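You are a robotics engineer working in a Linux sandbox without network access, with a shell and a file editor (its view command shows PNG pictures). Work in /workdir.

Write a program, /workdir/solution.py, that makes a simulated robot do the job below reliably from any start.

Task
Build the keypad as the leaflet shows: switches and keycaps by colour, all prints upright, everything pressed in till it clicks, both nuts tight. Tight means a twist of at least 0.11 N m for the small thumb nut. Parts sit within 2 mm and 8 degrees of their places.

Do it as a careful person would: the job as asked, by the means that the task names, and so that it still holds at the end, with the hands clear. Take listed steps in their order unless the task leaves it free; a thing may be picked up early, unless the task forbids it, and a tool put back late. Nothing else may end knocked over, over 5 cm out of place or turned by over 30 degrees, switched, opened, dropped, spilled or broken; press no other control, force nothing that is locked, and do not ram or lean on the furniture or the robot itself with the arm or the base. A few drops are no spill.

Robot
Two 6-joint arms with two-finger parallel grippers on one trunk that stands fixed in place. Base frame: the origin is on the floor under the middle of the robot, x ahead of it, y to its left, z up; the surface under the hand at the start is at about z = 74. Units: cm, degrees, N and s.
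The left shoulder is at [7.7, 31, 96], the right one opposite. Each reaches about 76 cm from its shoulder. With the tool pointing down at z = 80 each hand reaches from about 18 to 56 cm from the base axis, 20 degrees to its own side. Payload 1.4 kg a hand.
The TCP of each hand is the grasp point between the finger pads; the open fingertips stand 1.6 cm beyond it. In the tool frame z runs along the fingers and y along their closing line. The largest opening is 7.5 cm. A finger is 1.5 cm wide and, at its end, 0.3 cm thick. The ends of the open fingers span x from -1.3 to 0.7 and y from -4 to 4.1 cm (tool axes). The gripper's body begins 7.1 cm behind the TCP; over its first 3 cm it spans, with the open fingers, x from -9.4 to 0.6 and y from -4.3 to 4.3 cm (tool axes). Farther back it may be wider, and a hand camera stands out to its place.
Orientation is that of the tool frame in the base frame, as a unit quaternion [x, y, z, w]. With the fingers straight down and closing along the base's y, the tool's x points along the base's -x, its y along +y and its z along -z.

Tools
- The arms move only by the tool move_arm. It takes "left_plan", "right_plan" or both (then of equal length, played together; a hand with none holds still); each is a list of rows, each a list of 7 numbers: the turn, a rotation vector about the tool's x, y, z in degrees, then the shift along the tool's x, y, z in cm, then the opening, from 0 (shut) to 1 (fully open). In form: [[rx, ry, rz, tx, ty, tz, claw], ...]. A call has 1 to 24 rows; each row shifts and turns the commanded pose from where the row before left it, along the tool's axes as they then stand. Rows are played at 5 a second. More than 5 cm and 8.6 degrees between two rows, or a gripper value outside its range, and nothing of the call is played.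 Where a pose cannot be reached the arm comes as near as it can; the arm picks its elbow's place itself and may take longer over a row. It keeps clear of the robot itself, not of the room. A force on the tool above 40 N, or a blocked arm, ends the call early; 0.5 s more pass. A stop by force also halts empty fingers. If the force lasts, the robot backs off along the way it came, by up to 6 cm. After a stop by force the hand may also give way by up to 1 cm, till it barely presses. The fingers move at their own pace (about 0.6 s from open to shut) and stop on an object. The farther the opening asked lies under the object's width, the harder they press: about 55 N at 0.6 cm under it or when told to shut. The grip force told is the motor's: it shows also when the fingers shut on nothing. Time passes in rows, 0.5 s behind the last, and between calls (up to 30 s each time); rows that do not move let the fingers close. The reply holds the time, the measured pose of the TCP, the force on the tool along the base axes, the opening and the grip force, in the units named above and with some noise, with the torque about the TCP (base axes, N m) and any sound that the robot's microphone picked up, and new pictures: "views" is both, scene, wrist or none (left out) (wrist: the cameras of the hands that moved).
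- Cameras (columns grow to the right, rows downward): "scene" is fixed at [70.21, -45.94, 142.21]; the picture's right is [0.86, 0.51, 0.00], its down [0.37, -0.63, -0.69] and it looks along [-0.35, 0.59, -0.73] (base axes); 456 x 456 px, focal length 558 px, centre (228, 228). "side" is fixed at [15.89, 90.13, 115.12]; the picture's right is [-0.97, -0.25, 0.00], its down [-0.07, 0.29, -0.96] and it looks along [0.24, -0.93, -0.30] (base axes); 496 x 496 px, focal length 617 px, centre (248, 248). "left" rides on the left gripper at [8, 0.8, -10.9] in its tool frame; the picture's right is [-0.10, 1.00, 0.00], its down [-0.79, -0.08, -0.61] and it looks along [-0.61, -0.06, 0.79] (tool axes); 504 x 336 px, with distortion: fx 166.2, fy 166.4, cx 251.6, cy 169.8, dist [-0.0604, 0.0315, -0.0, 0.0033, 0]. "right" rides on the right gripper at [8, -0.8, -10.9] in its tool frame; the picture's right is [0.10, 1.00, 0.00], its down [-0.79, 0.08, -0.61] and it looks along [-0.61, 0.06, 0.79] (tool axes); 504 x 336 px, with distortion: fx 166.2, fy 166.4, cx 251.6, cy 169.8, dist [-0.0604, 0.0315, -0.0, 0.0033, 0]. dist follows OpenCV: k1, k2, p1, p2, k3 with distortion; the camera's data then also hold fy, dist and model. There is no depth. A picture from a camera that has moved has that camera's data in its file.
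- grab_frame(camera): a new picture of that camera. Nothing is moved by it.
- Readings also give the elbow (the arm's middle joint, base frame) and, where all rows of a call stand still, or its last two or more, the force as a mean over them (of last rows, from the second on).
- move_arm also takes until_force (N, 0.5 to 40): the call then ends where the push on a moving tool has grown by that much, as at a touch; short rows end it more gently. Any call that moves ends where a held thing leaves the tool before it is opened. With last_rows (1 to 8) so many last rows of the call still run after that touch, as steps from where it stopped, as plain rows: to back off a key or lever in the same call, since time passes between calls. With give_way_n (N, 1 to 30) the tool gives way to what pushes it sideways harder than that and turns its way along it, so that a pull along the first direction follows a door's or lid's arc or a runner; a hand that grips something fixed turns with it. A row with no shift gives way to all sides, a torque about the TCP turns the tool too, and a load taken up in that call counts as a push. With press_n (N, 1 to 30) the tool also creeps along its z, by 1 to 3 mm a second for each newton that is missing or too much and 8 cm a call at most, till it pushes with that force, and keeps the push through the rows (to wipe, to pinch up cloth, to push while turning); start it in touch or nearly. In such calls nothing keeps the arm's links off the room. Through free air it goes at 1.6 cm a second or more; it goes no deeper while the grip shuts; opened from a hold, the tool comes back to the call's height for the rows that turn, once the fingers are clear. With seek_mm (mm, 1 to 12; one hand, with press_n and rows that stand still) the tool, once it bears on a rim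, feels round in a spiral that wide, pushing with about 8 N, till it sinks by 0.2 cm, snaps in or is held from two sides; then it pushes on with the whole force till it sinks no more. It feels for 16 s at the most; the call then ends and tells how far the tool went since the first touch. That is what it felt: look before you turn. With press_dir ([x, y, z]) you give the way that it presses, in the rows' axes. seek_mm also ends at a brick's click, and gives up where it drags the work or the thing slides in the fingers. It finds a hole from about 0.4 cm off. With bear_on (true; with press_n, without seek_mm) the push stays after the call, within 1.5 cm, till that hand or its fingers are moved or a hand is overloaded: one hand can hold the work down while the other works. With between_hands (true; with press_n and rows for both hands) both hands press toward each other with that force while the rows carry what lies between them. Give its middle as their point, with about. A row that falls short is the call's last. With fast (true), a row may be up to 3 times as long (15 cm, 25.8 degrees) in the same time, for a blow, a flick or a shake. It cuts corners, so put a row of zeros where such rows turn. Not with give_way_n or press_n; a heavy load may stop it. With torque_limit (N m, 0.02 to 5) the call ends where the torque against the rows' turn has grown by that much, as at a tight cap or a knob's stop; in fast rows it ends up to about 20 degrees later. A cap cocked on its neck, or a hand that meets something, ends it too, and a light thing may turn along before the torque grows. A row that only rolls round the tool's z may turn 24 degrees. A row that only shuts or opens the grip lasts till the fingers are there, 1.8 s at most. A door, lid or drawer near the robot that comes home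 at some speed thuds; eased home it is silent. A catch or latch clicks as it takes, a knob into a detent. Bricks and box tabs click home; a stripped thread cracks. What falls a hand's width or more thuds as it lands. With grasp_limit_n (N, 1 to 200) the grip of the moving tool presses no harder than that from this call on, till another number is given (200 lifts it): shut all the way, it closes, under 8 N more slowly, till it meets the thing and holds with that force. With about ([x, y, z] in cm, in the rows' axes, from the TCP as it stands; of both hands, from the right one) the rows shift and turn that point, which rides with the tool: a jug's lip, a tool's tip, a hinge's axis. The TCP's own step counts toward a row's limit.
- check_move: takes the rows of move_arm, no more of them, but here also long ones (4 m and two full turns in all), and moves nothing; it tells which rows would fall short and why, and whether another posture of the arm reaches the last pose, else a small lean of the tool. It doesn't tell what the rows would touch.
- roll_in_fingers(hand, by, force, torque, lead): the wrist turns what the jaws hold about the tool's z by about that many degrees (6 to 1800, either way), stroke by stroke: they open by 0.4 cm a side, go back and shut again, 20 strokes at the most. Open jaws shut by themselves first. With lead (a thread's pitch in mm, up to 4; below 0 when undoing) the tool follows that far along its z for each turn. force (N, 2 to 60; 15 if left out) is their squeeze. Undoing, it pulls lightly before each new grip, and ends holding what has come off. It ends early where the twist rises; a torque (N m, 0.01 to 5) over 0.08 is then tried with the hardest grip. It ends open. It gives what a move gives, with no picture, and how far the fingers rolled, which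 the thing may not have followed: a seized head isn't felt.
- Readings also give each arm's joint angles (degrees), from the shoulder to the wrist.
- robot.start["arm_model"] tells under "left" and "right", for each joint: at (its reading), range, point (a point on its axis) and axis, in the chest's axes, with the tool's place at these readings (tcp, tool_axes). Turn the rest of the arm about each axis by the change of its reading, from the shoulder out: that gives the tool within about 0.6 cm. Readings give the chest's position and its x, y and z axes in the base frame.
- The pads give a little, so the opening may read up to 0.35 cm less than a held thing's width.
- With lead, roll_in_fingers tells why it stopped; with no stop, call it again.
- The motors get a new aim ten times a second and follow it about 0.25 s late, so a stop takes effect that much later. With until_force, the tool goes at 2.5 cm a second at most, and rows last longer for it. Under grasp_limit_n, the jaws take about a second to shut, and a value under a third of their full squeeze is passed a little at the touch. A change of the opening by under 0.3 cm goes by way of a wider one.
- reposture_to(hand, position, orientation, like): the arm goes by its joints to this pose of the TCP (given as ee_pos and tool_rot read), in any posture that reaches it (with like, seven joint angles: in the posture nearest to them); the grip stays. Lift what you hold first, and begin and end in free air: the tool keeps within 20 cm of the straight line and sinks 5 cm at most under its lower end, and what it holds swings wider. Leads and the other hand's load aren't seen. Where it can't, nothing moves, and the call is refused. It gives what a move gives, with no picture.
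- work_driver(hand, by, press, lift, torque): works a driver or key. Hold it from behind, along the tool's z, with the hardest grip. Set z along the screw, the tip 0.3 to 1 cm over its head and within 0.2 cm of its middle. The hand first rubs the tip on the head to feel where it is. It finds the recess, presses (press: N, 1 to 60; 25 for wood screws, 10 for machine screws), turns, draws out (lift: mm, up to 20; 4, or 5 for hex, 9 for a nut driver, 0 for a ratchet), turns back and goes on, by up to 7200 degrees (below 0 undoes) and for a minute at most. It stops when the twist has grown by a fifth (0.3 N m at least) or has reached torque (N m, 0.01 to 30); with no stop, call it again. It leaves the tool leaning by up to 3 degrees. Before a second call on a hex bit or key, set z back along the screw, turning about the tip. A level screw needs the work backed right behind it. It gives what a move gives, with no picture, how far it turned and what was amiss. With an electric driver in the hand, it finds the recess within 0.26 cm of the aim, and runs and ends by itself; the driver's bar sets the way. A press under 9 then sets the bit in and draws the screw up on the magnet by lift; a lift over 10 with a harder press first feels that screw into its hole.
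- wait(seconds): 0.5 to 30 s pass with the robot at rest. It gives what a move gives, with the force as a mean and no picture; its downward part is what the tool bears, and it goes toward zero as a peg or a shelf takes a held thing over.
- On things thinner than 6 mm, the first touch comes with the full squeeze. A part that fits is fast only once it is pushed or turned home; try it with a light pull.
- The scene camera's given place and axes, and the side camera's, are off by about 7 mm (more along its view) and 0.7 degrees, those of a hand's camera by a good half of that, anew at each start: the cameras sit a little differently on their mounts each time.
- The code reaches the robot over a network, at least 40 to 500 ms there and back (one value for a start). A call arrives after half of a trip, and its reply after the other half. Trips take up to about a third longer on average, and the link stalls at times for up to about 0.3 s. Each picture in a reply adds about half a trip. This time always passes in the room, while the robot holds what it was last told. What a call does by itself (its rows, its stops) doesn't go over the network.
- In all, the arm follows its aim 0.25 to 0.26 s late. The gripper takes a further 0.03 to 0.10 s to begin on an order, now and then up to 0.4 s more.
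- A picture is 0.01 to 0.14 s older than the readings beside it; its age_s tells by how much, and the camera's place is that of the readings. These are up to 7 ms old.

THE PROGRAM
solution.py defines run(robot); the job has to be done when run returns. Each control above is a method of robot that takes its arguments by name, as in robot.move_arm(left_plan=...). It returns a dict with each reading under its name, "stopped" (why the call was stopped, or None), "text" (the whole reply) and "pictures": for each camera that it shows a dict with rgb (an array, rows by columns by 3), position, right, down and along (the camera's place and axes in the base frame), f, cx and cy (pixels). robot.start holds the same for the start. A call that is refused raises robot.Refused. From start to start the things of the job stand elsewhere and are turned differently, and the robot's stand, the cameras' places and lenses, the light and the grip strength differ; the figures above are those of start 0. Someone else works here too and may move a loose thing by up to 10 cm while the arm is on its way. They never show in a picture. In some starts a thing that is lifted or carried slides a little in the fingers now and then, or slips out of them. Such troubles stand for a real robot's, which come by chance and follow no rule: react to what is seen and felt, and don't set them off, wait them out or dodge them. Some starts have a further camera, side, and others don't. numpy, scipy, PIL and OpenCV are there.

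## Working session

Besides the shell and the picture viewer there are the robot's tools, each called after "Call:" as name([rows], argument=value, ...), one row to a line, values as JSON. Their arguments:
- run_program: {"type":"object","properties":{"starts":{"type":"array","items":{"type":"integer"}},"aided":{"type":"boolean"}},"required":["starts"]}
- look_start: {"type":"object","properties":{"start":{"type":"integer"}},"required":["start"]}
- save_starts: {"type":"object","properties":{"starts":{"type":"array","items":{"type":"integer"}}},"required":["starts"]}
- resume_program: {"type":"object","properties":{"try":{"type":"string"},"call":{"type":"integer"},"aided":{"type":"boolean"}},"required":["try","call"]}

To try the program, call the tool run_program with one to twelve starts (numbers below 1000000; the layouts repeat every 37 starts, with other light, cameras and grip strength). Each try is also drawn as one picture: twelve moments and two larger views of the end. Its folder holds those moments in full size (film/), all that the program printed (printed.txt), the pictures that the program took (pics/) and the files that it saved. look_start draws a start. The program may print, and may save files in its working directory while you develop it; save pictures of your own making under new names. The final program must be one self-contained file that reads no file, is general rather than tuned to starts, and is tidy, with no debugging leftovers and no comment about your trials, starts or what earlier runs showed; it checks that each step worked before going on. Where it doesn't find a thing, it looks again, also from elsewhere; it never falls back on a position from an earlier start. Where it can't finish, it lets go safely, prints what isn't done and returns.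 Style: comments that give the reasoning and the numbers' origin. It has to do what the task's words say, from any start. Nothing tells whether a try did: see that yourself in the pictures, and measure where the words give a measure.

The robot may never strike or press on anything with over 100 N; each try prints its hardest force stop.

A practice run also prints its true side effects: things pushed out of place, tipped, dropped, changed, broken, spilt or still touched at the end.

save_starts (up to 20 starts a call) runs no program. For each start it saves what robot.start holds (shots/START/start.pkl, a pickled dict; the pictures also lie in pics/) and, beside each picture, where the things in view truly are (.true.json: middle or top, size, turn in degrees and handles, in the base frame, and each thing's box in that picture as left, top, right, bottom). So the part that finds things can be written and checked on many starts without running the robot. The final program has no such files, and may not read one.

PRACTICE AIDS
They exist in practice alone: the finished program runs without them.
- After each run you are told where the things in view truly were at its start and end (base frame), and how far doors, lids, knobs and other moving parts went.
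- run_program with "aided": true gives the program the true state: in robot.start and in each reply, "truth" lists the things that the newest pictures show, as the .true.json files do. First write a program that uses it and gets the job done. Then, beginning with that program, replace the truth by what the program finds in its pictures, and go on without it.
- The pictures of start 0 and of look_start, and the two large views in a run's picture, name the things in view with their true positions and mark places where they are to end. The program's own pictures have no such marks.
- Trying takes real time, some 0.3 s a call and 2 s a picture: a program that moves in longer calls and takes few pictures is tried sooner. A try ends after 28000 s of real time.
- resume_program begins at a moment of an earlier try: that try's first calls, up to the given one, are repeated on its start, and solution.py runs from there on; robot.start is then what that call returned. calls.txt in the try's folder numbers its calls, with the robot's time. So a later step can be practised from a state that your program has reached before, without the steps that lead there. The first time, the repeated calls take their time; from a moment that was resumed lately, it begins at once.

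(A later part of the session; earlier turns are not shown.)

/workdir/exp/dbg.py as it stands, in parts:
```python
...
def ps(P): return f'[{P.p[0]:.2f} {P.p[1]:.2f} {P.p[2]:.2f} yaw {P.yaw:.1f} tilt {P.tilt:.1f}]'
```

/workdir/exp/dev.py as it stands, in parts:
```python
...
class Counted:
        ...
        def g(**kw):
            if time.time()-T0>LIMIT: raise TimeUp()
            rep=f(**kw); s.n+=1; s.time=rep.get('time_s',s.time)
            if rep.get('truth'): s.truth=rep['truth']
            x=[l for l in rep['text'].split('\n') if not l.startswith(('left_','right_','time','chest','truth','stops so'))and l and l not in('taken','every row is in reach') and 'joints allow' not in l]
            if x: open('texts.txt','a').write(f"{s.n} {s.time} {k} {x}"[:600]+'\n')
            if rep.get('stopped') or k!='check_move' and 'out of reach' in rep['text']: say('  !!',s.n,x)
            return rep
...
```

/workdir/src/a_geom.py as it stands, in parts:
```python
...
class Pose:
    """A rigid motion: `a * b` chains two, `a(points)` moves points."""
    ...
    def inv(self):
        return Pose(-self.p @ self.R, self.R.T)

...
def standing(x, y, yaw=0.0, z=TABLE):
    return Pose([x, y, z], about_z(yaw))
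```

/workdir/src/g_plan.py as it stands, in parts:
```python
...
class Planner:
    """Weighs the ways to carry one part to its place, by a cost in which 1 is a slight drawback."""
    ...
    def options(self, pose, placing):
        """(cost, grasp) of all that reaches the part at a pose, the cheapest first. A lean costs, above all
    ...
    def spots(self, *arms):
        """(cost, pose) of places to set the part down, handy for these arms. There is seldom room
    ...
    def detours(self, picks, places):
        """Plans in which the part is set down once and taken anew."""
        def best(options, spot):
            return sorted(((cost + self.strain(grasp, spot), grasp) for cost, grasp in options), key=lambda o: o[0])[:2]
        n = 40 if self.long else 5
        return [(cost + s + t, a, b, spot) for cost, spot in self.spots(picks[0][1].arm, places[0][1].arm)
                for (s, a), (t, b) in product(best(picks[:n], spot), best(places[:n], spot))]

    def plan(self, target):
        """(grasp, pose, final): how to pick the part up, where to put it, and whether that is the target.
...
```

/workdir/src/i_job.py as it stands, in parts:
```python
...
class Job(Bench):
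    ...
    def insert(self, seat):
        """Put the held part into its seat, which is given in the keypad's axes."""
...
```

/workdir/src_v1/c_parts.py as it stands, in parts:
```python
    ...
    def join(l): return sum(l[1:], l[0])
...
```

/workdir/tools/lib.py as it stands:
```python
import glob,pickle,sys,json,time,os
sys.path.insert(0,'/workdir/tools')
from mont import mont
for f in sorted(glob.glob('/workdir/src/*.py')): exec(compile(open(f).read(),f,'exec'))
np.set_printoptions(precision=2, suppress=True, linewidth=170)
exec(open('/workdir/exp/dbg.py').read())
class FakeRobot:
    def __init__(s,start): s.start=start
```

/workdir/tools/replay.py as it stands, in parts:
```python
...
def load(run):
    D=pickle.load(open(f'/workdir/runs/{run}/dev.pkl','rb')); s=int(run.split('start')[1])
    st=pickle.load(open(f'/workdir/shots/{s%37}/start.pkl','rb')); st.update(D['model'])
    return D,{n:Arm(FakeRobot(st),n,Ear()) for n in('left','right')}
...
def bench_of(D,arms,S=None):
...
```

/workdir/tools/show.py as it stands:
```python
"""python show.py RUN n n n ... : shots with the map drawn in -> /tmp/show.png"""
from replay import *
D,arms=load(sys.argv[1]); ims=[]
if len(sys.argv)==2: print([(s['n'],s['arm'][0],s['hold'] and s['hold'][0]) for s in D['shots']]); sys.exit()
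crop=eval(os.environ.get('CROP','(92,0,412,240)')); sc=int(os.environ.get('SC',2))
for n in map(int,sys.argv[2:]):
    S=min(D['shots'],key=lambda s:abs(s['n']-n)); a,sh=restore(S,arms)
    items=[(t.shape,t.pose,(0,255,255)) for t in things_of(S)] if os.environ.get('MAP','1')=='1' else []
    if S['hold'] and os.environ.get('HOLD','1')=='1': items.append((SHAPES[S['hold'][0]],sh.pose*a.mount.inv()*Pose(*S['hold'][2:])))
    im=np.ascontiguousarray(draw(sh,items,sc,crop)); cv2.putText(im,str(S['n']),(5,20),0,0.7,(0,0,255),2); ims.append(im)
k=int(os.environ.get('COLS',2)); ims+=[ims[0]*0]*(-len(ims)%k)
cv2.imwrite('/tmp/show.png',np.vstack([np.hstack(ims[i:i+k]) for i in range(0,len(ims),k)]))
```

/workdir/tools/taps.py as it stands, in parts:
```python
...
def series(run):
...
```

View /workdir/runs/026_start19/film.png

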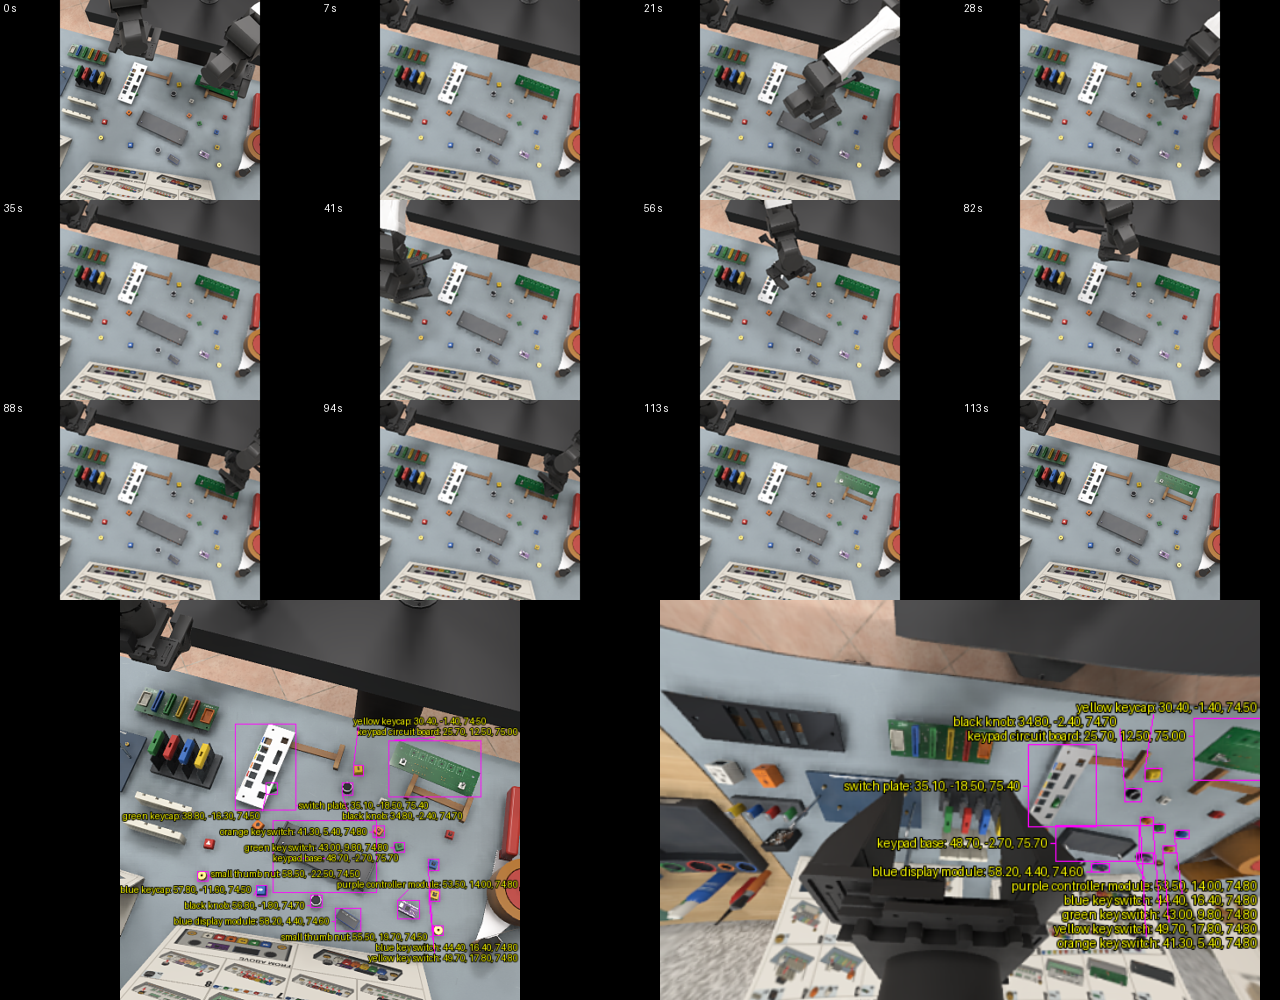

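```bash
cd /workdir/tools; cat > /tmp/p19.py <<'E'
import sys; sys.path.insert(0,'/workdir/tools')
from replay import *
os.chdir('/tmp')
D,arms=load('026_start19'); b=bench_of(D,arms)
print([(s['n'],s['arm']) for s in D['shots']][-4:])
th=[t for t in b.world.things if t.kind=='board'][0]
th.pose=standing(25.09,12.62,-97.9,74.14)
P=Planner(b,th); picks=P.options(th.upright,False); print(len(picks),[(round(float(c),1),g.arm.name,g.heading,g.lean,tuple(g.handle)[4:]) for c,g in picks[:12]])
tg=b.pad.pose*Pose([0,0,1.77]); pl=P.options(tg,True); print(len(pl),[(round(float(c),1),g.arm.name,g.heading,g.lean,tuple(g.handle)[4:]) for c,g in pl[:8]])
print([(round(float(c),1),ps(p)) for c,p in P.spots(picks[0][1].arm,pl[0][1].arm)])
d=sorted(P.detours(picks,pl),key=lambda p:p[0]); print([(round(float(c),1),a.key[2:],ps(s)) for c,a,_,s in d[:6]])
print(P.plan(tg))
E
python /tmp/p19.py 2>&1 | tail -8; CROP='(0,0,504,336)' SC=1 python show.py 026_start19 37 38 51; grep -o '"keypad circuit board[^}]*}' /workdir/shots/19/pics/*scene*.true.json | head -2; cat /workdir/shots/19/pics/*scene*.true.json | head -c 1200
```

```text
[(33, 'right'), (33, 'right'), (40, 'left'), (51, 'left')]
0 []
28 [(5.2, 'right', 0, 8, (-4, 0, 0)), (5.3, 'right', 0, 8, (0, 0, 0)), (5.4, 'right', 0, 0, (-4, 0, 0)), (5.5, 'right', 0, 16, (0, 0, 0)), (6.0, 'right', 0, 16, (-4, 0, 0)), (6.5, 'right', 0, 24, (0, 0, 0)), (6.6, 'left', 180, 24, (0, 0, 0)), (6.6, 'right', 0, 32, (0, 0, 0))]
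Traceback (most recent call last):
  File "/tmp/p19.py", line 10, in <module>
    print([(round(float(c),1),ps(p)) for c,p in P.spots(picks[0][1].arm,pl[0][1].arm)])
                                                        ~~~~~^^^
IndexError: list index out of range
"keypad circuit board", "centre": [26.8, 12.7, 76.0], "size": [16.8, 5.6, 2.1], "yaw": -96.0, "tilt": 19, "foot_top_z": [74.0, 78.0], "box": [306, 170, 406, 228]}
{"time_s": 0.0, "things": [{"name": "keypad base", "centre": [48.7, -2.7, 75.7], "size": [17.8, 5.6, 3.3], "yaw": 82.0, "tilt": 0, "foot_top_z": [74.0, 77.3], "box": [174, 251, 292, 333]}, {"name": "keypad circuit board", "centre": [26.8, 12.7, 76.0], "size": [16.8, 5.6, 2.1], "yaw": -96.0, "tilt": 19, "foot_top_z": [74.0, 78.0], "box": [306, 170, 406, 228]}, {"name": "switch plate", "centre": [35.1, -18.5, 75.4], "size": [16.8, 5.6, 0.5], "yaw": -3.0, "tilt": 1, "foot_top_z": [75.1, 75.8], "box": [131, 141, 200, 239]}, {"name": "small thumb nut", "centre": [55.5, 19.7, 74.5], "size": [1.6, 1.6, 1.1], "yaw": 146.0, "tilt": 0, "foot_top_z": [74.0, 75.1], "box": [357, 371, 368, 382]}, {"name": "black knob", "centre": [56.8, -1.8, 74.7], "size": [2.0, 2.0, 1.5], "yaw": 28.0, "tilt": 0, "foot_top_z": [74.0, 75.5], "box": [217, 336, 230, 350]}, {"name": "small thumb nut", "centre": [58.5, -22.5, 74.5], "size": [1.6, 1.6, 1.1], "yaw": -116.0, "tilt": 0, "foot_top_z": [74.0, 75.1], "box": [88, 309, 100, 320]}, {"name": "black knob", "centre": [34.8, -2.4, 74.7], "size": [2.0, 2.0, 1.5], "yaw": -52.0, "tilt": 0, "foot_top_z": [74.0, 75.5], "box": [253, 208, 265, 222]}, {"name": "blue displ
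```

View /tmp/show.png

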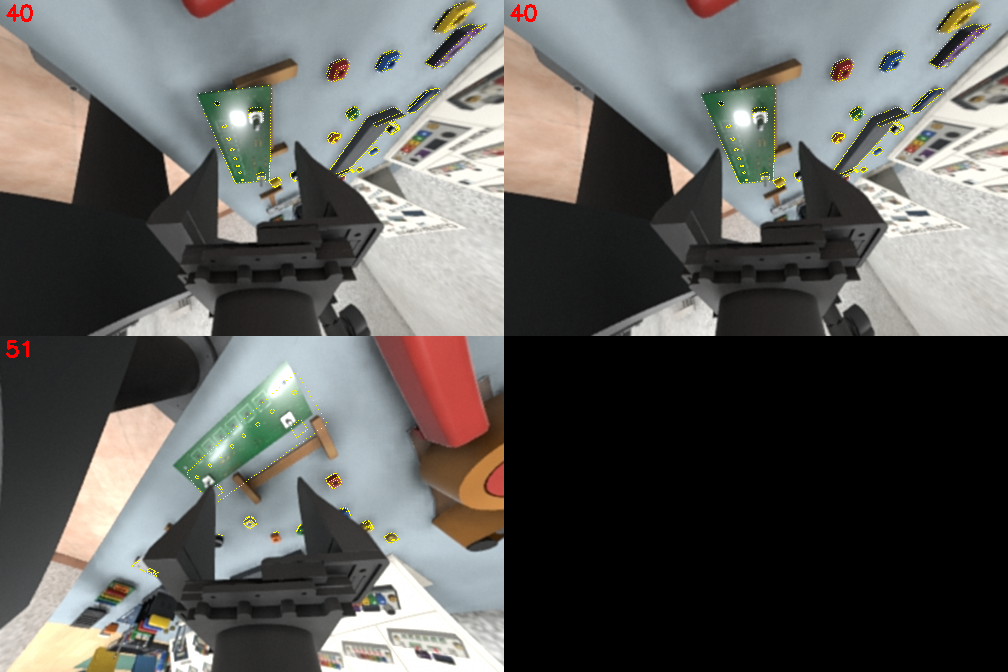

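```bash
cd /workdir; for s in 24 71; do echo == $s; awk '/^PART yellow switch/{f=1} /^PART blue cap/{f=0} f' runs/026_start$s/log.txt | cut -c1-165 | grep -v "\.\. " | tail -19; done;  awk '/^PART blue switch/{f=1} /^PART green switch/{f=0} f' runs/026_start71/log.txt | cut -c1-165 | grep -v "\.\. " | tail -9; grep -h "cannot reach" runs/026*/log.txt | cut -c1-150
```

```text
== 24
  plan yellow switch cost 0.00 left 0 0 (0, 0, 0) direct
  identify yellow switch -> yellow cap 0.38 votes [0.]
  lowered 0 [ 0.18 -0.42  0.08] [ 0.19 -0.03  0.16]
  lowered 1 [-0.12  0.06 -0.04] [ 0.02 -0.01 -0.  ]
  grip 1.32  off [ 0.   -0.02  0.  ] F [1.2 0.  0.9]
  in hand  0.76 0.76 25 [ 0.35  0.14 -0.31] [0.4 0.  0. ]
  pad [35.08 -3.89 74.04 yaw -93.4 tilt 0.1] (0.84, 120) slip [ 0.06 -0.   -0.05] [-0.04  0.   -0.08] [n 687 t 1109 real 2092 cpu 87 loose 1]
  in hand  0.73 0.73 24 [ 0.28  0.11 -1.16] [ 0.04 -0.01 -0.  ]
   ref aim [-0.35  0.02] at [-0.2   0.1   0.05] F 3.90 
   tap aim [0. 0.] at [ 0.01 -0.23 -0.07] F 3.40 
   tap aim [0. 0.] at [-0.04 -0.02 -0.41] F 1.90 
   press sunk 0.47 of 0.45 F [-2.1  1.2  6.6] heard: snap
  IN yellow switch left residual [-0.05  0.01  0.1 ] [ 0.05  0.   -0.1 ] [n 696 t 1120 real 2113 cpu 87 loose 0]
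  lowered 0 [-0.5  -0.12  0.02] [-0.15 -0.31  0.29]
  lowered 1 [-0.23  0.08 -0.06] [ 0.09 -0.04 -0.06]
   poke 8 yellow switch [-0.05 -0.07 -0.04] F [-1.6  0.8  8.8]  [n 707 t 1132 real 2130 cpu 87 loose 1]
   poke 14 yellow switch [-0.02 -0.03  0.02] F [-2.3  0.2 15.4]  [n 708 t 1134 real 2133 cpu 87 loose 1]
   poke 20 yellow switch [-0.02  0.    0.04] F [-2.   2.1 19.5]  [n 709 t 1135 real 2136 cpu 87 loose 1]
  TRUTH [('yellow key switch', [-0.9, -1.6], 2.0, 89, 0)] base [36.  -2.2] -90
== 71
  search switch yellow [50.07 14.08 73.98] 0
  adopt yellow switch [56.92 18.21 74.00 yaw 6.6 tilt 0.0] 1.11
PART yellow switch [56.92 18.21 74.00 yaw 6.6 tilt 0.0] votes [0.] [n 541 t 927 real 1754 cpu 61 loose 1]
  plan yellow switch cost 1.38 left 0 16 (0, 0, 0) direct
  identify yellow switch -> yellow switch 1.13 votes [0.]
  lowered 0 [ 0.09  0.01 -0.13] [ 0.02 -0.11 -0.04]
  grip 1.30  off [ 0.01 -0.1   0.04] F [-2.5  0.5  0.9]
  in hand  0.97 0.97 29 [-0.03  0.12  0.  ] [-0.02 -0.01  0.  ]
  pad [44.37 -0.21 74.05 yaw 105.6 tilt 0.1] (0.92, 195) slip [ 0.04  0.08 -0.35] [ 0.08 -0.05  0.05] [n 553 t 942 real 1773 cpu 62 loose 1]
  in hand  1.00 1.00 30 [-0.01  0.09  0.34] [0.01 0.01 0.  ]
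   ref aim [0.34 0.09] at [ 0.34  0.   -0.05] F 3.00 
   tap aim [0. 0.] at [-0.05 -0.   -0.28] F 0.80 
   press sunk 0.52 of 0.45 F [ 0.9 -0.6  5.4] heard: snap
  IN yellow switch left residual [ 0.06 -0.1   0.16] [ 0.01  0.11 -0.17] [n 561 t 952 real 1789 cpu 62 loose 0]
  lowered 0 [ 0.11  0.05 -0.02] [ 0.01  0.1  -0.07]
   poke 8 yellow switch [ 0.28 -0.12  0.14] F [ 0.9 -1.4  8. ]  [n 570 t 962 real 1804 cpu 62 loose 1]
   poke 14 yellow switch [ 0.41 -0.17  0.34] F [ 0.2 -1.5 11.6]  [n 571 t 963 real 1807 cpu 62 loose 1]
   poke 20 yellow switch [ 0.73 -0.31  0.8 ] F [ 1.2 -0.8 17.2]  [n 572 t 964 real 1810 cpu 62 loose 1]
  TRUTH [('yellow key switch', [-1.0, -1.6], 2.0, 90, 0)] base [44.7 -1.2] 104
   tap aim [0. 0.] at [-0.01  0.14 -0.42] F 1.90 
   press sunk 0.42 of 0.45 F [ 0.4 -0.4  7.4] 
  IN blue switch left residual [0.14 0.01 0.04] [ 0.12 -0.01 -0.07] [n 470 t 838 real 1594 cpu 57 loose 0]
  lowered 0 [-0.02 -0.19 -0.21] [-0.03  0.06  0.38]
  lowered 1 [-0.05 -0.01  0.03] [ 0.06 -0.02  0.08]
   poke 8 blue switch [ 0.53 -0.43  0.51] F [ 1.7 -2.4  8.8]  [n 481 t 849 real 1617 cpu 57 loose 1]
   poke 14 blue switch [ 0.66 -0.61  0.77] F [-0.1  0.  11. ]  [n 482 t 851 real 1621 cpu 57 loose 1]
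   poke 20 blue switch [ 0.73 -0.68  0.97] F [ 0.6 -0.6 17.3]  [n 483 t 852 real 1624 cpu 57 loose 1]
  TRUTH [('blue key switch', [-4.8, -1.6], 2.1, 90, 0)] base [44.7 -1.2] 104
  test failed the left hand cannot reach [56.4 11.1 79. ]
```

```bash
cd /workdir; python - <<'E'
import sys; sys.path.insert(0,'tools')
from taps import *
for s in series('026'):
    if s['kind']=='cap':
        P=s['P']; print(s['start'],s['name'][:2],s['arm'][0],'ln %.0f cam %.0f'%(s['lean'],s['head']),'OK ' if s['ok'] else 'FAIL',' '.join('%d,%d:%d'%tuple(np.round(p*100)) for p in P[:11]))
E
```

```text
14 bl r ln 0 cam -90 FAIL 10,7:-9 6,-5:-8 10,3:-9 -1,-2:-8 3,-2:-7 -1,2:-9 -7,-5:-7 0,3:-10 3,6:-11 -2,0:-10 -7,-11:-9
14 bl r ln 0 cam -90 OK  26,9:10 8,7:9 -12,-13:-9
14 gr r ln -8 cam -1 FAIL 20,6:-2 9,1:-8 7,-2:-10 9,-3:-11 8,-3:-12 9,-2:-12 4,-6:-10 10,0:-12 7,1:-11 5,-1:-10 4,-1:-11
14 gr r ln -8 cam -2 OK  55,25:5 8,4:7 12,18:9 1,6:7 3,-7:-14
14 ye r ln -0 cam -0 FAIL 8,7:-7 5,2:-10 7,4:-10 4,2:-10 -2,1:-9 1,-4:-9 3,-2:-7 1,-3:-9 7,2:-9 7,5:-9 2,0:-9
14 ye r ln -0 cam 0 OK  30,10:9 23,3:7 21,8:5 -3,-4:-10
17 bl l ln -8 cam -90 OK  32,12:11 14,-29:12 2,-6:-5
17 gr l ln -8 cam 180 OK  19,-7:-24 8,-33:-6 29,-7:-25
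17 ye l ln -8 cam -1 FAIL 23,-7:-13 20,20:5 3,-6:-17 -5,0:-12 3,0:-12 4,1:-14 -6,2:-14 4,1:-14 -6,21:6 3,14:3 -11,20:8
17 ye l ln -8 cam -1 FAIL 16,-11:-13 2,0:-13 -2,-2:-14 -5,-1:-13 1,1:-12 -9,0:-14 -11,3:-14 4,-1:-12 11,-3:-16 -7,-3:-13 -7,-3:-13
17 ye l ln -8 cam -1 FAIL 22,-10:-9 6,42:8 7,44:7 8,33:10 -4,28:8 -8,-1:-11 -6,2:-10 3,-7:-8 -3,-2:-9 -1,-3:-9 9,-9:-11
17 ye l ln 0 cam 0 OK  14,-9:-22 28,-24:-8 25,-12:-6 13,-5:-22
22 bl l ln 16 cam 180 OK  30,17:0 -8,0:-19
22 gr l ln -0 cam -180 OK  30,14:18 -10,1:2
22 ye l ln -0 cam -179 OK  37,10:-2 4,-4:-20
24 bl r ln -0 cam 1 OK  33,-5:0 5,-1:-16
24 gr r ln -0 cam -0 FAIL 11,-4:0 9,-3:-3 13,-8:-4 14,5:-6 6,-5:-9 10,4:-8 3,1:-7 2,2:-7 6,6:-2 -1,1:-1 12,7:-5
24 gr r ln -0 cam -0 OK  27,9:-1 8,-10:4 7,-1:-2 -7,-15:-9 -7,-11:-6 1,-1:-9 2,2:-9 1,3:-7 1,-3:-15
24 ye l ln 0 cam -180 FAIL 7,-12:-7 1,5:-5 7,-3:-5 -2,1:-4 2,4:-5 -4,4:-4 0,-1:-5 4,-3:-3 -1,2:-5 -1,-3:-4 2,-3:-1
24 ye l ln 0 cam -179 OK  20,8:12 2,-14:-5
28 bl r ln -16 cam -90 FAIL 7,8:6 4,3:10 0,-4:10 -1,-5:13 -2,-9:8 -2,-9:8 -2,-10:8 0,-8:11 2,-7:13 25,-42:32 21,-40:30
28 bl r ln -16 cam -90 OK  27,6:15 15,-23:14 13,-26:16 6,-26:11 -2,-25:15 -7,-36:20 -4,-37:20 3,-45:17 -11,-28:19 -20,-16:11 -18,-14:0
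28 gr l ln -8 cam -180 FAIL 10,-7:-18 10,-7:-20 9,-4:-19 6,1:-22 4,2:-22 7,-3:-21 9,-3:-21 2,0:-21 6,0:-22 11,-4:-22 4,4:-22
28 gr l ln -8 cam -180 OK  35,5:5 -6,0:-13
28 ye l ln -0 cam 180 FAIL 14,-10:-23 9,-14:-20
28 ye l ln -0 cam 180 FAIL 0,-5:-10 -6,1:-11 2,-4:-12 8,-6:-9 0,-1:-10 1,-2:-10 -3,1:-11 5,-4:-11 1,-2:-10 -3,4:-11 -1,6:-12
28 ye l ln -0 cam 179 OK  30,0:6 -8,-4:-11
31 bl l ln 0 cam -179 OK  38,23:10 -11,4:-9
31 gr l ln -8 cam -180 FAIL 18,-12:-7 26,0:12 -2,-5:-8 0,-4:-8 3,-5:-10 1,0:-7 0,-4:-10 -8,5:-10 6,0:-7 1,3:-7 -4,4:-8
31 gr l ln -8 cam 180 OK  33,14:7 -7,-1:-14
31 ye l ln 0 cam -180 OK  35,6:3 -3,-3:-17
47 bl l ln 0 cam 180 OK  14,-10:-26 6,-27:17 1,-27:18 6,-27:19 -3,-19:13 17,-11:-27
47 gr l ln 0 cam 180 FAIL 27,-11:-32 15,-15:-32
47 gr l ln 0 cam 180 FAIL -10,-11:-12 -11,-8:-11 -6,-7:-13 -9,-4:-12 -7,-7:-12 -6,-6:-13 3,-6:-13 -1,-6:-13 7,-10:-14 -7,-4:-13 -4,-4:-11
47 gr l ln 0 cam -180 FAIL 16,-13:-4 27,32:14 22,32:15 -6,-11:-7 -7,-1:-8 1,-6:-8 -1,-2:-8 0,-2:-9 -3,-1:-9 -8,2:-8 -6,2:-6
47 gr l ln 0 cam -180 FAIL 14,-11:-6 4,-5:-10 6,-2:-9 8,-3:-12 3,0:-9 2,0:-11 -1,2:-9 0,2:-11 -5,4:-7 -3,3:-10 -4,4:-11
47 gr l ln 0 cam 180 OK  35,8:8 -21,-22:7 -15,2:-15
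47 ye l ln 0 cam -180 FAIL 6,-5:-22 12,-9:-22
47 ye l ln 0 cam -180 FAIL -4,-5:-12 -6,-2:-10 -5,-2:-12 -3,-4:-12 12,-7:-9 -1,-5:-8 4,-8:-10 -4,2:-13 1,0:-14 6,-1:-8 0,-1:-11
47 ye l ln 0 cam -179 FAIL 10,-12:-11 0,-3:-13 0,1:-9 0,3:-10 -1,2:-11 2,1:-9 2,2:-8 5,1:-10 -2,3:-7 13,-3:-12 0,2:-12
47 ye l ln 0 cam -180 FAIL 4,-8:-12 -3,4:-11 -1,5:-12 2,1:-12 1,2:-13 1,3:-11 12,-3:-12 -1,3:-12 -4,3:-11 -1,4:-13 9,5:-11
47 ye l ln 0 cam 180 FAIL 31,6:9
53 bl l ln 0 cam -0 FAIL 22,-8:-21 20,-12:-21
53 bl l ln 0 cam -0 OK  13,-7:-10 13,-8:-11 8,-5:-11 -3,1:-11 -11,12:7 7,-5:-22
53 gr l ln -0 cam -180 OK  32,12:-2 -1,-5:-18
53 ye l ln -0 cam -180 OK  14,-14:-23 9,-35:-2 17,-12:-24
71 bl r ln -16 cam 90 OK  37,-12:12 9,18:15 14,33:11 0,26:11 -2,27:11 -13,7:-9
71 gr r ln 0 cam -179 OK  40,-11:9 2,-5:5 -13,1:-8
71 ye r ln -8 cam 180 FAIL 15,11:-8 13,2:-7 2,-2:-4 4,0:-5 -1,-1:-4 -1,-1:-7 -1,-1:-7 -7,-1:-7 2,3:-4 1,3:-7 -6,-4:-4
71 ye r ln -8 cam 180 OK  26,-20:13 -12,7:-7
74 bl r ln -8 cam -90 FAIL 8,3:-14 5,0:-13 -6,-5:-11 4,7:-11 0,2:-10 5,9:-12 -1,3:-11 -3,6:-10 -10,-2:-11 -4,2:-10 1,5:-10
74 bl r ln -8 cam -90 OK  35,-3:16 11,-2:15 -1,7:17 -5,1:18 -11,-15:-2
74 gr r ln -0 cam 0 FAIL 13,0:-8 12,6:-5 -2,-5:-6 -1,-8:-5 6,3:-3 -2,2:-4 13,6:-5 8,4:-5 -4,4:-3 9,1:-3 6,2:-7
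74 gr r ln -0 cam 0 OK  28,4:9 3,15:14 8,7:13 6,-6:13 22,-2:14 0,8:15 11,1:16 13,-4:14 21,-15:12 18,-14:14 -2,-3:16
74 ye r ln 8 cam 0 OK  29,-5:12 4,4:-2
81 bl l ln 0 cam 90 OK  44,0:-18 3,3:-44
81 gr l ln -16 cam 0 OK  20,0:-16 -11,7:-14 -11,3:-13 -18,-12:-29
81 ye l ln -8 cam -0 OK  28,0:-1 0,-2:-15
```

```bash
cd /workdir/tools; cat > /tmp/q.py <<'E'
import sys; sys.path.insert(0,'/workdir/tools')
from replay import *
n=0;sh=[]
for s in (14,17,22,24,28,31,47,53,71,74,81):
    D=pickle.load(open(f'/workdir/runs/026_start{s}/dev.pkl','rb'))
    for S in D['shots'][14:]:
        B=[t for t in S['things'] if t[0]=='base']
        if not B: continue
        B=B[0]; rel=Pose(B[2],B[3]).inv()(S['read'][0])
        if abs(rel[0])<9 and abs(rel[1])<3.5:
            n+=1; sh+=B[5]
            if not B[5] or B[5][0]<0.6: print(s,S['n'],S['arm'][0],rel.round(1),'hold',S['hold'] and S['hold'][0],'placed',len(S['placed']),B[5],'open %.1f'%S['opening'])
print(n,np.percentile(sh,[1,5,25,50]))
E
python /tmp/q.py; grep -h "keypad is not" /workdir/runs/026*/log.txt; cat /workdir/src/fa_find.py
```

```text
14 96 r [ 6.  -0.3  6.5] hold None placed 1 [] open 6.5
22 80 l [ 4.6 -0.4  5.8] hold None placed 0 [] open 6.5
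22 115 r [1.2 0.3 5.7] hold None placed 1 [0.57] open 6.5
24 73 r [-8.4 -0.7  5.9] hold None placed 0 [] open 6.5
24 102 r [-3.8 -0.4  6.2] hold None placed 1 [] open 6.5
28 92 l [-0.2 -0.7  6. ] hold None placed 1 [] open 6.5
31 63 l [-5.3 -0.7  5.4] hold None placed 0 [] open 6.5
31 123 l [-0.6 -0.1  6. ] hold None placed 1 [] open 6.5
71 114 r [-2.2 -0.2  6.1] hold None placed 1 [] open 6.5
74 60 l [ 0.1 -0.5  5.8] hold None placed 0 [] open 6.5
74 91 r [-4.  -0.1  5.7] hold None placed 1 [] open 6.5
74 658 l [-4.9 -1.8  6.9] hold None placed 7 [0.56] open 0.0
81 58 r [ 0.7 -1.   6.2] hold None placed 0 [0.55] open 6.5
81 98 l [-0.8  0.3  7.9] hold None placed 1 [] open 7.0
81 107 l [-0.1 -0.1  6.2] hold plate placed 1 [] open 5.5
458 [0.64 0.73 0.83 0.89]


# ---------------------------------------------------------------- finding the parts

CELL = 0.15                                     # cm per pixel of a top view
CORNER, CELLS = np.array([12.0, -45.0]), (440, 600)     # it covers all that either hand can reach


def fuse(shots, points, sharpness=6):
    """The colours at an array of points, as a mean that favours near and steep views, and its weight."""
    total, weights = np.zeros(points.shape, np.float32), np.full(points.shape[:2], 1e-12, np.float32)
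    for shot in shots:
        seen = shot.pose.inv()(points).astype(np.float32)
        pixels = shot.pixels(seen)
        height = shot.pose.p[2] - points[..., 2]
        nearness = np.sum(seen * seen, -1) ** -0.5
        weight = shot.clear(pixels, 2.5) * (seen[..., 2] > 3) * (height * nearness) ** sharpness * (20 * nearness) ** 2
        total += sample(shot.colours, pixels) * weight[..., None]
        weights += weight
    return total / weights[..., None], weights


def top_view(shots, z):
    cells = np.moveaxis(np.indices(CELLS), 0, -1)
    colours, weights = fuse(shots, np.dstack([CORNER + CELL * cells, np.full(CELLS, z)]))
    colours[weights < 0.003] = 1
    return colours


def best_views(shots, pose, shape, n):
    """The n pictures that show most of a thing, most finely."""
    corners = pose(shape.corners())

    def worth(shot):
        seen = shot.pose.inv()(corners)
        clear = shot.clear(shot.pixels(seen), 2) & (seen[:, 2] > 3)
        return clear.mean() ** 3 * (shot.pose.p[2] - pose.p[2]) / norm(shot.pose.p - pose.p) ** 2.5
    worths = [worth(shot) for shot in shots]
    return [shots[k] for k in np.argsort(worths)[::-1][:n] if worths[k] > 0.15 * max(worths)]


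def peaks(scores, least, apart, n):
    """(score, cell) of the n highest local maxima."""
    top = (scores > least) & (scores == ndimage.maximum_filter(scores, int(apart / CELL)))
    return sorted(zip(scores[top], map(tuple, np.argwhere(top))), reverse=True)[:n]


def oblongs(view):
    """Poses of the clearest outlines of the keypad's size in a top view, each either way round.
    Edges count by the square of their complex direction, so clutter sums to nothing."""
    smooth = cv2.GaussianBlur(np.log(view.clip(0.02) + 0.15), (0, 0), 1.0)
    slopes = np.gradient(smooth, axis=0) + 1j * np.gradient(smooth, axis=1)
    edges = np.sum(slopes ** 2, 2) / (np.sum(abs(slopes) ** 2, 2) + 0.03 ** 2)
    edges = fft.fft2(ndimage.gaussian_filter(edges, 1.3).astype(np.complex64))
    outline = mark(rectangle(0, 0, 0, LENGTH + 0.4, WIDTH)).samples
    yaws, scores = np.arange(0, 180, 3), []
    for yaw in yaws:
        template = np.zeros(CELLS, np.complex64)
        cells = np.round(outline[:, :3] @ about_z(yaw).T / CELL).astype(int)
        template[cells[:, 0], cells[:, 1]] = -(outline[:, 3:6] @ about_z(yaw).T @ [1, 1j, 0]) ** 2 / len(cells)
        scores.append(fft.ifft2(edges * np.conj(fft.fft2(template))).real)
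    best = np.argmax(scores, 0)
    return [standing(*CORNER + CELL * np.array(cell), yaws[best[cell]] + flip)
            for _, cell in peaks(np.max(scores, 0), 0.15, 3.0, 10) for flip in (0, 180)]


def greenness(view, pose):
    """The part of a long part's face that is green in a top view."""
    points = pose([(x, y, 0) for x in np.arange(-7, 7.1, 0.5) for y in (-2, -1, 0, 1, 2)])
    tint = tints(sample(view, ((points[None, :, :2] - CORNER) / CELL)[..., ::-1]))[0]
    return np.mean(tint[:, 0] < -0.08)


def stud_glint(shots, pose):
    """How much brighter than the dark floor the base's two studs are in the pictures."""
    points = pose([[(x + dx, y, z) for z in (2.0, 2.4, 2.8, 3.1)] for x, y in STUDS for dx in (-0.1, 0.1, -0.8 * np.sign(x))])
    level = np.log(fuse(shots, points, 2)[0].sum(2) + 0.1).mean(1).reshape(2, 3)
    return float(np.mean(level[:, :2].max(1) - level[:, 2]))


def find_long(shots, thing, taken):
    """The pose of the base, the board or the plate (None if it does not show).
    The top view is sharp at one height only, so the heights of a rest and of the table are tried."""
    loose = thing.spread is ANYHOW
    best = (0.5, None)
    for z in (TABLE + 1.5, TABLE + 0.5):
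        view = top_view(shots, z)
        for guess in oblongs(view):
            if any(norm((guess.p - other.p)[:2]) < 3 for other in taken) \
                    or (greenness(view, guess) > 0.7) != (thing.colour == 'green'):
                continue
            guess = guess.raised((z - TABLE - 0.4) * loose)
            views = best_views(shots, guess, thing.shape, 4)
            fit = Fit(views, thing.shape, guess, [0.15, 0.15, 0.1, 1, 1, 0.7] if loose else [0.004, 0.004, 0.1, 1, 1, 0.05], 9)
            fit = Fit(views, thing.shape, fit.pose, [0.1, 0.1, 0.1, 1, 1, 0.5] if loose else [0.004, 0.004, 0.1, 1, 1, 0.05], 4.5)
            if fit.pose.tilt < 30 and -0.5 < fit.pose.p[2] - TABLE < (2.5 if loose else 0.5) and fit.count > 40:
                score = fit.share + (0.5 * np.clip(stud_glint(views, fit.pose), -0.3, 0.3) if thing.colour == 'black' else 0)
                best = max(best, (score, fit.pose), key=lambda found: found[0])
        if best[0] > 0.65:
            break
    return best[1]


def likeness(tint, colour):
    """1 where a tint is that of a paint; toward 0 elsewhere. Gloss and shade change the
    saturation and the brightness much, the hue little."""
    wanted = tints(np.array(PAINT[colour]))
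    strength, off = norm(wanted[:2]), tint - wanted
    along, across = (off[..., :2] @ about_z(np.degrees(np.arctan2(*wanted[1::-1])))[:2, :2]).T
    dark = wanted[2] < -0.7
    return np.exp(-(along.T / (0.04 + 0.06 * dark + 0.35 * strength)) ** 2 - (across.T / (0.035 + 0.06 * dark + 0.08 * strength)) ** 2
                  - (off[..., 2] / (0.22 if colour == 'white' else 0.4)) ** 2)


def ring_mean(image, inner, outer):
    reach = int(outer / CELL)
    distance = CELL * np.hypot(*np.mgrid[-reach:reach + 1, -reach:reach + 1])
    ring = ((distance >= inner) & (distance <= outer)).astype(np.float32)
    return cv2.filter2D(image.astype(np.float32), -1, ring / ring.sum())


def patches(tint, kind, colour):
    """Places in a top view with a patch of a part's colour and size, and mostly table round it."""
    table = np.exp(-(np.hypot(tint[..., 0], tint[..., 1]) / 0.06) ** 2 - ((tint[..., 2] + 0.1) / 0.45) ** 4)
    own = likeness(tint, colour)
    size, inner, outer = (1.1, 2.2, 2.8) if kind in WINDOWS else (0.8, 1.3, 1.9)
    scores = (ring_mean(own, 0, size) - ring_mean(own, inner, outer)).clip(0) * ring_mean(table, inner, outer)
    return [(score, CORNER + CELL * np.array(cell)) for score, cell in peaks(scores, 0.06, 2.0, 6)]


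FACE_STEP = 0.04        # cm per pixel of a straightened face


def face_match(shot, thing, pose):
    """How well a part's top in one picture correlates with its drawing, allowing a shift of 0.16 cm."""
    height, half, drawing = face(thing.kind, thing.colour)
    nx, ny = (np.array(half) / FACE_STEP).astype(int) + 4
    x, y = np.meshgrid(FACE_STEP * np.arange(-nx, nx + 1), FACE_STEP * np.arange(-ny, ny + 1))
    pixels = shot.project(pose(np.dstack([x, y, np.full(x.shape, height)])))
    if not shot.clear(pixels[4:-4, 4:-4], 0.5).all():
        return None
    canvas = np.full(x.shape, np.mean(PAINT[thing.colour]), np.float32)
    for outline, paint in drawing:
        corners = np.round((outline[:, :2] / FACE_STEP + [nx, ny]) * 16).astype(np.int32)
        cv2.fillPoly(canvas, [corners], float(np.mean(PAINT[paint])), shift=4)
    # The lens blurs by about a pixel: stretch that as the view is stretched.
    spread = np.linalg.inv(np.stack([pixels[ny, nx + 1] - pixels[ny, nx], pixels[ny + 1, nx] - pixels[ny, nx]], 1))
    offsets = np.moveaxis(np.mgrid[-10:11, -10:11][::-1], 0, -1) @ np.linalg.inv(spread).T
    blur = np.exp(-0.5 * np.sum(offsets ** 2, -1) / 0.85 ** 2).astype(np.float32)
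    canvas = cv2.filter2D(canvas, -1, blur / blur.sum(), borderType=cv2.BORDER_REPLICATE)
    seen = sample(shot.rgb, pixels).mean(2)
    return float(cv2.matchTemplate(seen, canvas[4:-4, 4:-4], cv2.TM_CCOEFF_NORMED).max())


def vote(shot, thing, turns):
    """Add a picture's evidence on which way a print points: the log likelihood of each correlation,
    weighted more than by the number of pixels, as blur misleads in far pictures."""
    matches = [face_match(shot, thing, pose) for pose in turns] if len(turns) > 1 else [None]
    if None not in matches:
        ray = shot.pose.p - turns[0].p
        pixels = shot.focal[0] ** 2 * (ray @ turns[0].R[:, 2]) / norm(ray) ** 3
        thing.votes -= (pixels / 100) ** 1.5 * np.log(1 - np.clip(matches, 0, 0.97) ** 2)


# Edge share times face match that a part of each kind reaches as a rule.
USUAL = {'nut': 0.85, 'display': 0.72, 'controller': 0.57, 'switch': 0.65, 'cap': 0.88, 'knob': 0.7}
SYMMETRY = {'cap': 90, 'switch': 90, 'display': 180, 'controller': 180, 'nut': 0, 'knob': 0}     # of the outline


def identify(shots, place):
    """(score, thing): the small part that best explains the pictures at a place. 1 is a usual score."""
    views = best_views(shots, Pose(place), SHAPES['cap'], 3)
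    ring = np.array([circle(*place + 1.1 * UP, r) for r in (0.45, 0.6)])
    tint = tints(np.median(fuse(views, ring)[0].reshape(-1, 3), 0))
    fitting = {colour: likeness(tint, colour) for _, colour in SMALL_PARTS}
    best = (0.0, None)
    for kind, colour in dict.fromkeys(SMALL_PARTS):
        if fitting[colour] < 0.15 * max(fitting.values()):
            continue
        thing, period = Thing(kind, Pose(), colour), SYMMETRY[kind]
        fit = max((Fit(views, thing.shape, Pose(place, about_z(yaw)), [1e-3, 1e-3, 0.3 if period else 1e-3, 0.4, 0.4, 0.03], 4.5)
                   for yaw in range(0, period or 1, 30)), key=lambda fit: fit.count)
        thing.pose = standing(*fit.pose.p[:2], fit.pose.yaw, place[2])
        match = max(np.mean([m for shot in views for m in [face_match(shot, thing, pose)] if m is not None] or [0])
                    for pose in thing.turns())
        score = fit.share * match / USUAL[kind] / (0.8 if colour == 'white' else 1) \
            * (fitting[colour] / max(fitting.values())) ** 0.2
        best = max(best, (score, thing), key=lambda found: found[0])
    return best


def find_small(shots, wanted, known):
    """(score, thing) for all that looks like one of the wanted (kind, colour), best first."""
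    tint = tints(top_view(shots, TABLE + 1.1))
    candidates = sorted((patch for kind, colour in dict.fromkeys(wanted) for patch in patches(tint, kind, colour)),
                        key=lambda patch: -patch[0])
    taken, found = [thing.pose.p[:2] for thing in known if thing.kind in SYMMETRY], []
    covered = joined(thing.shape.at(thing.pose) for thing in known if thing.kind not in SYMMETRY)
    for _, place in candidates:
        if all(norm(place - other) > 1.2 for other in taken) \
                and not covered.hides(np.array([[*place, TABLE]]), np.array([*place, TABLE + 20]))[0]:
            taken.append(place)
            found.append(identify(shots, np.r_[place, TABLE]))
    return sorted((f for f in found if f[1] and (f[1].kind, f[1].colour) in wanted), key=lambda f: -f[0])
```

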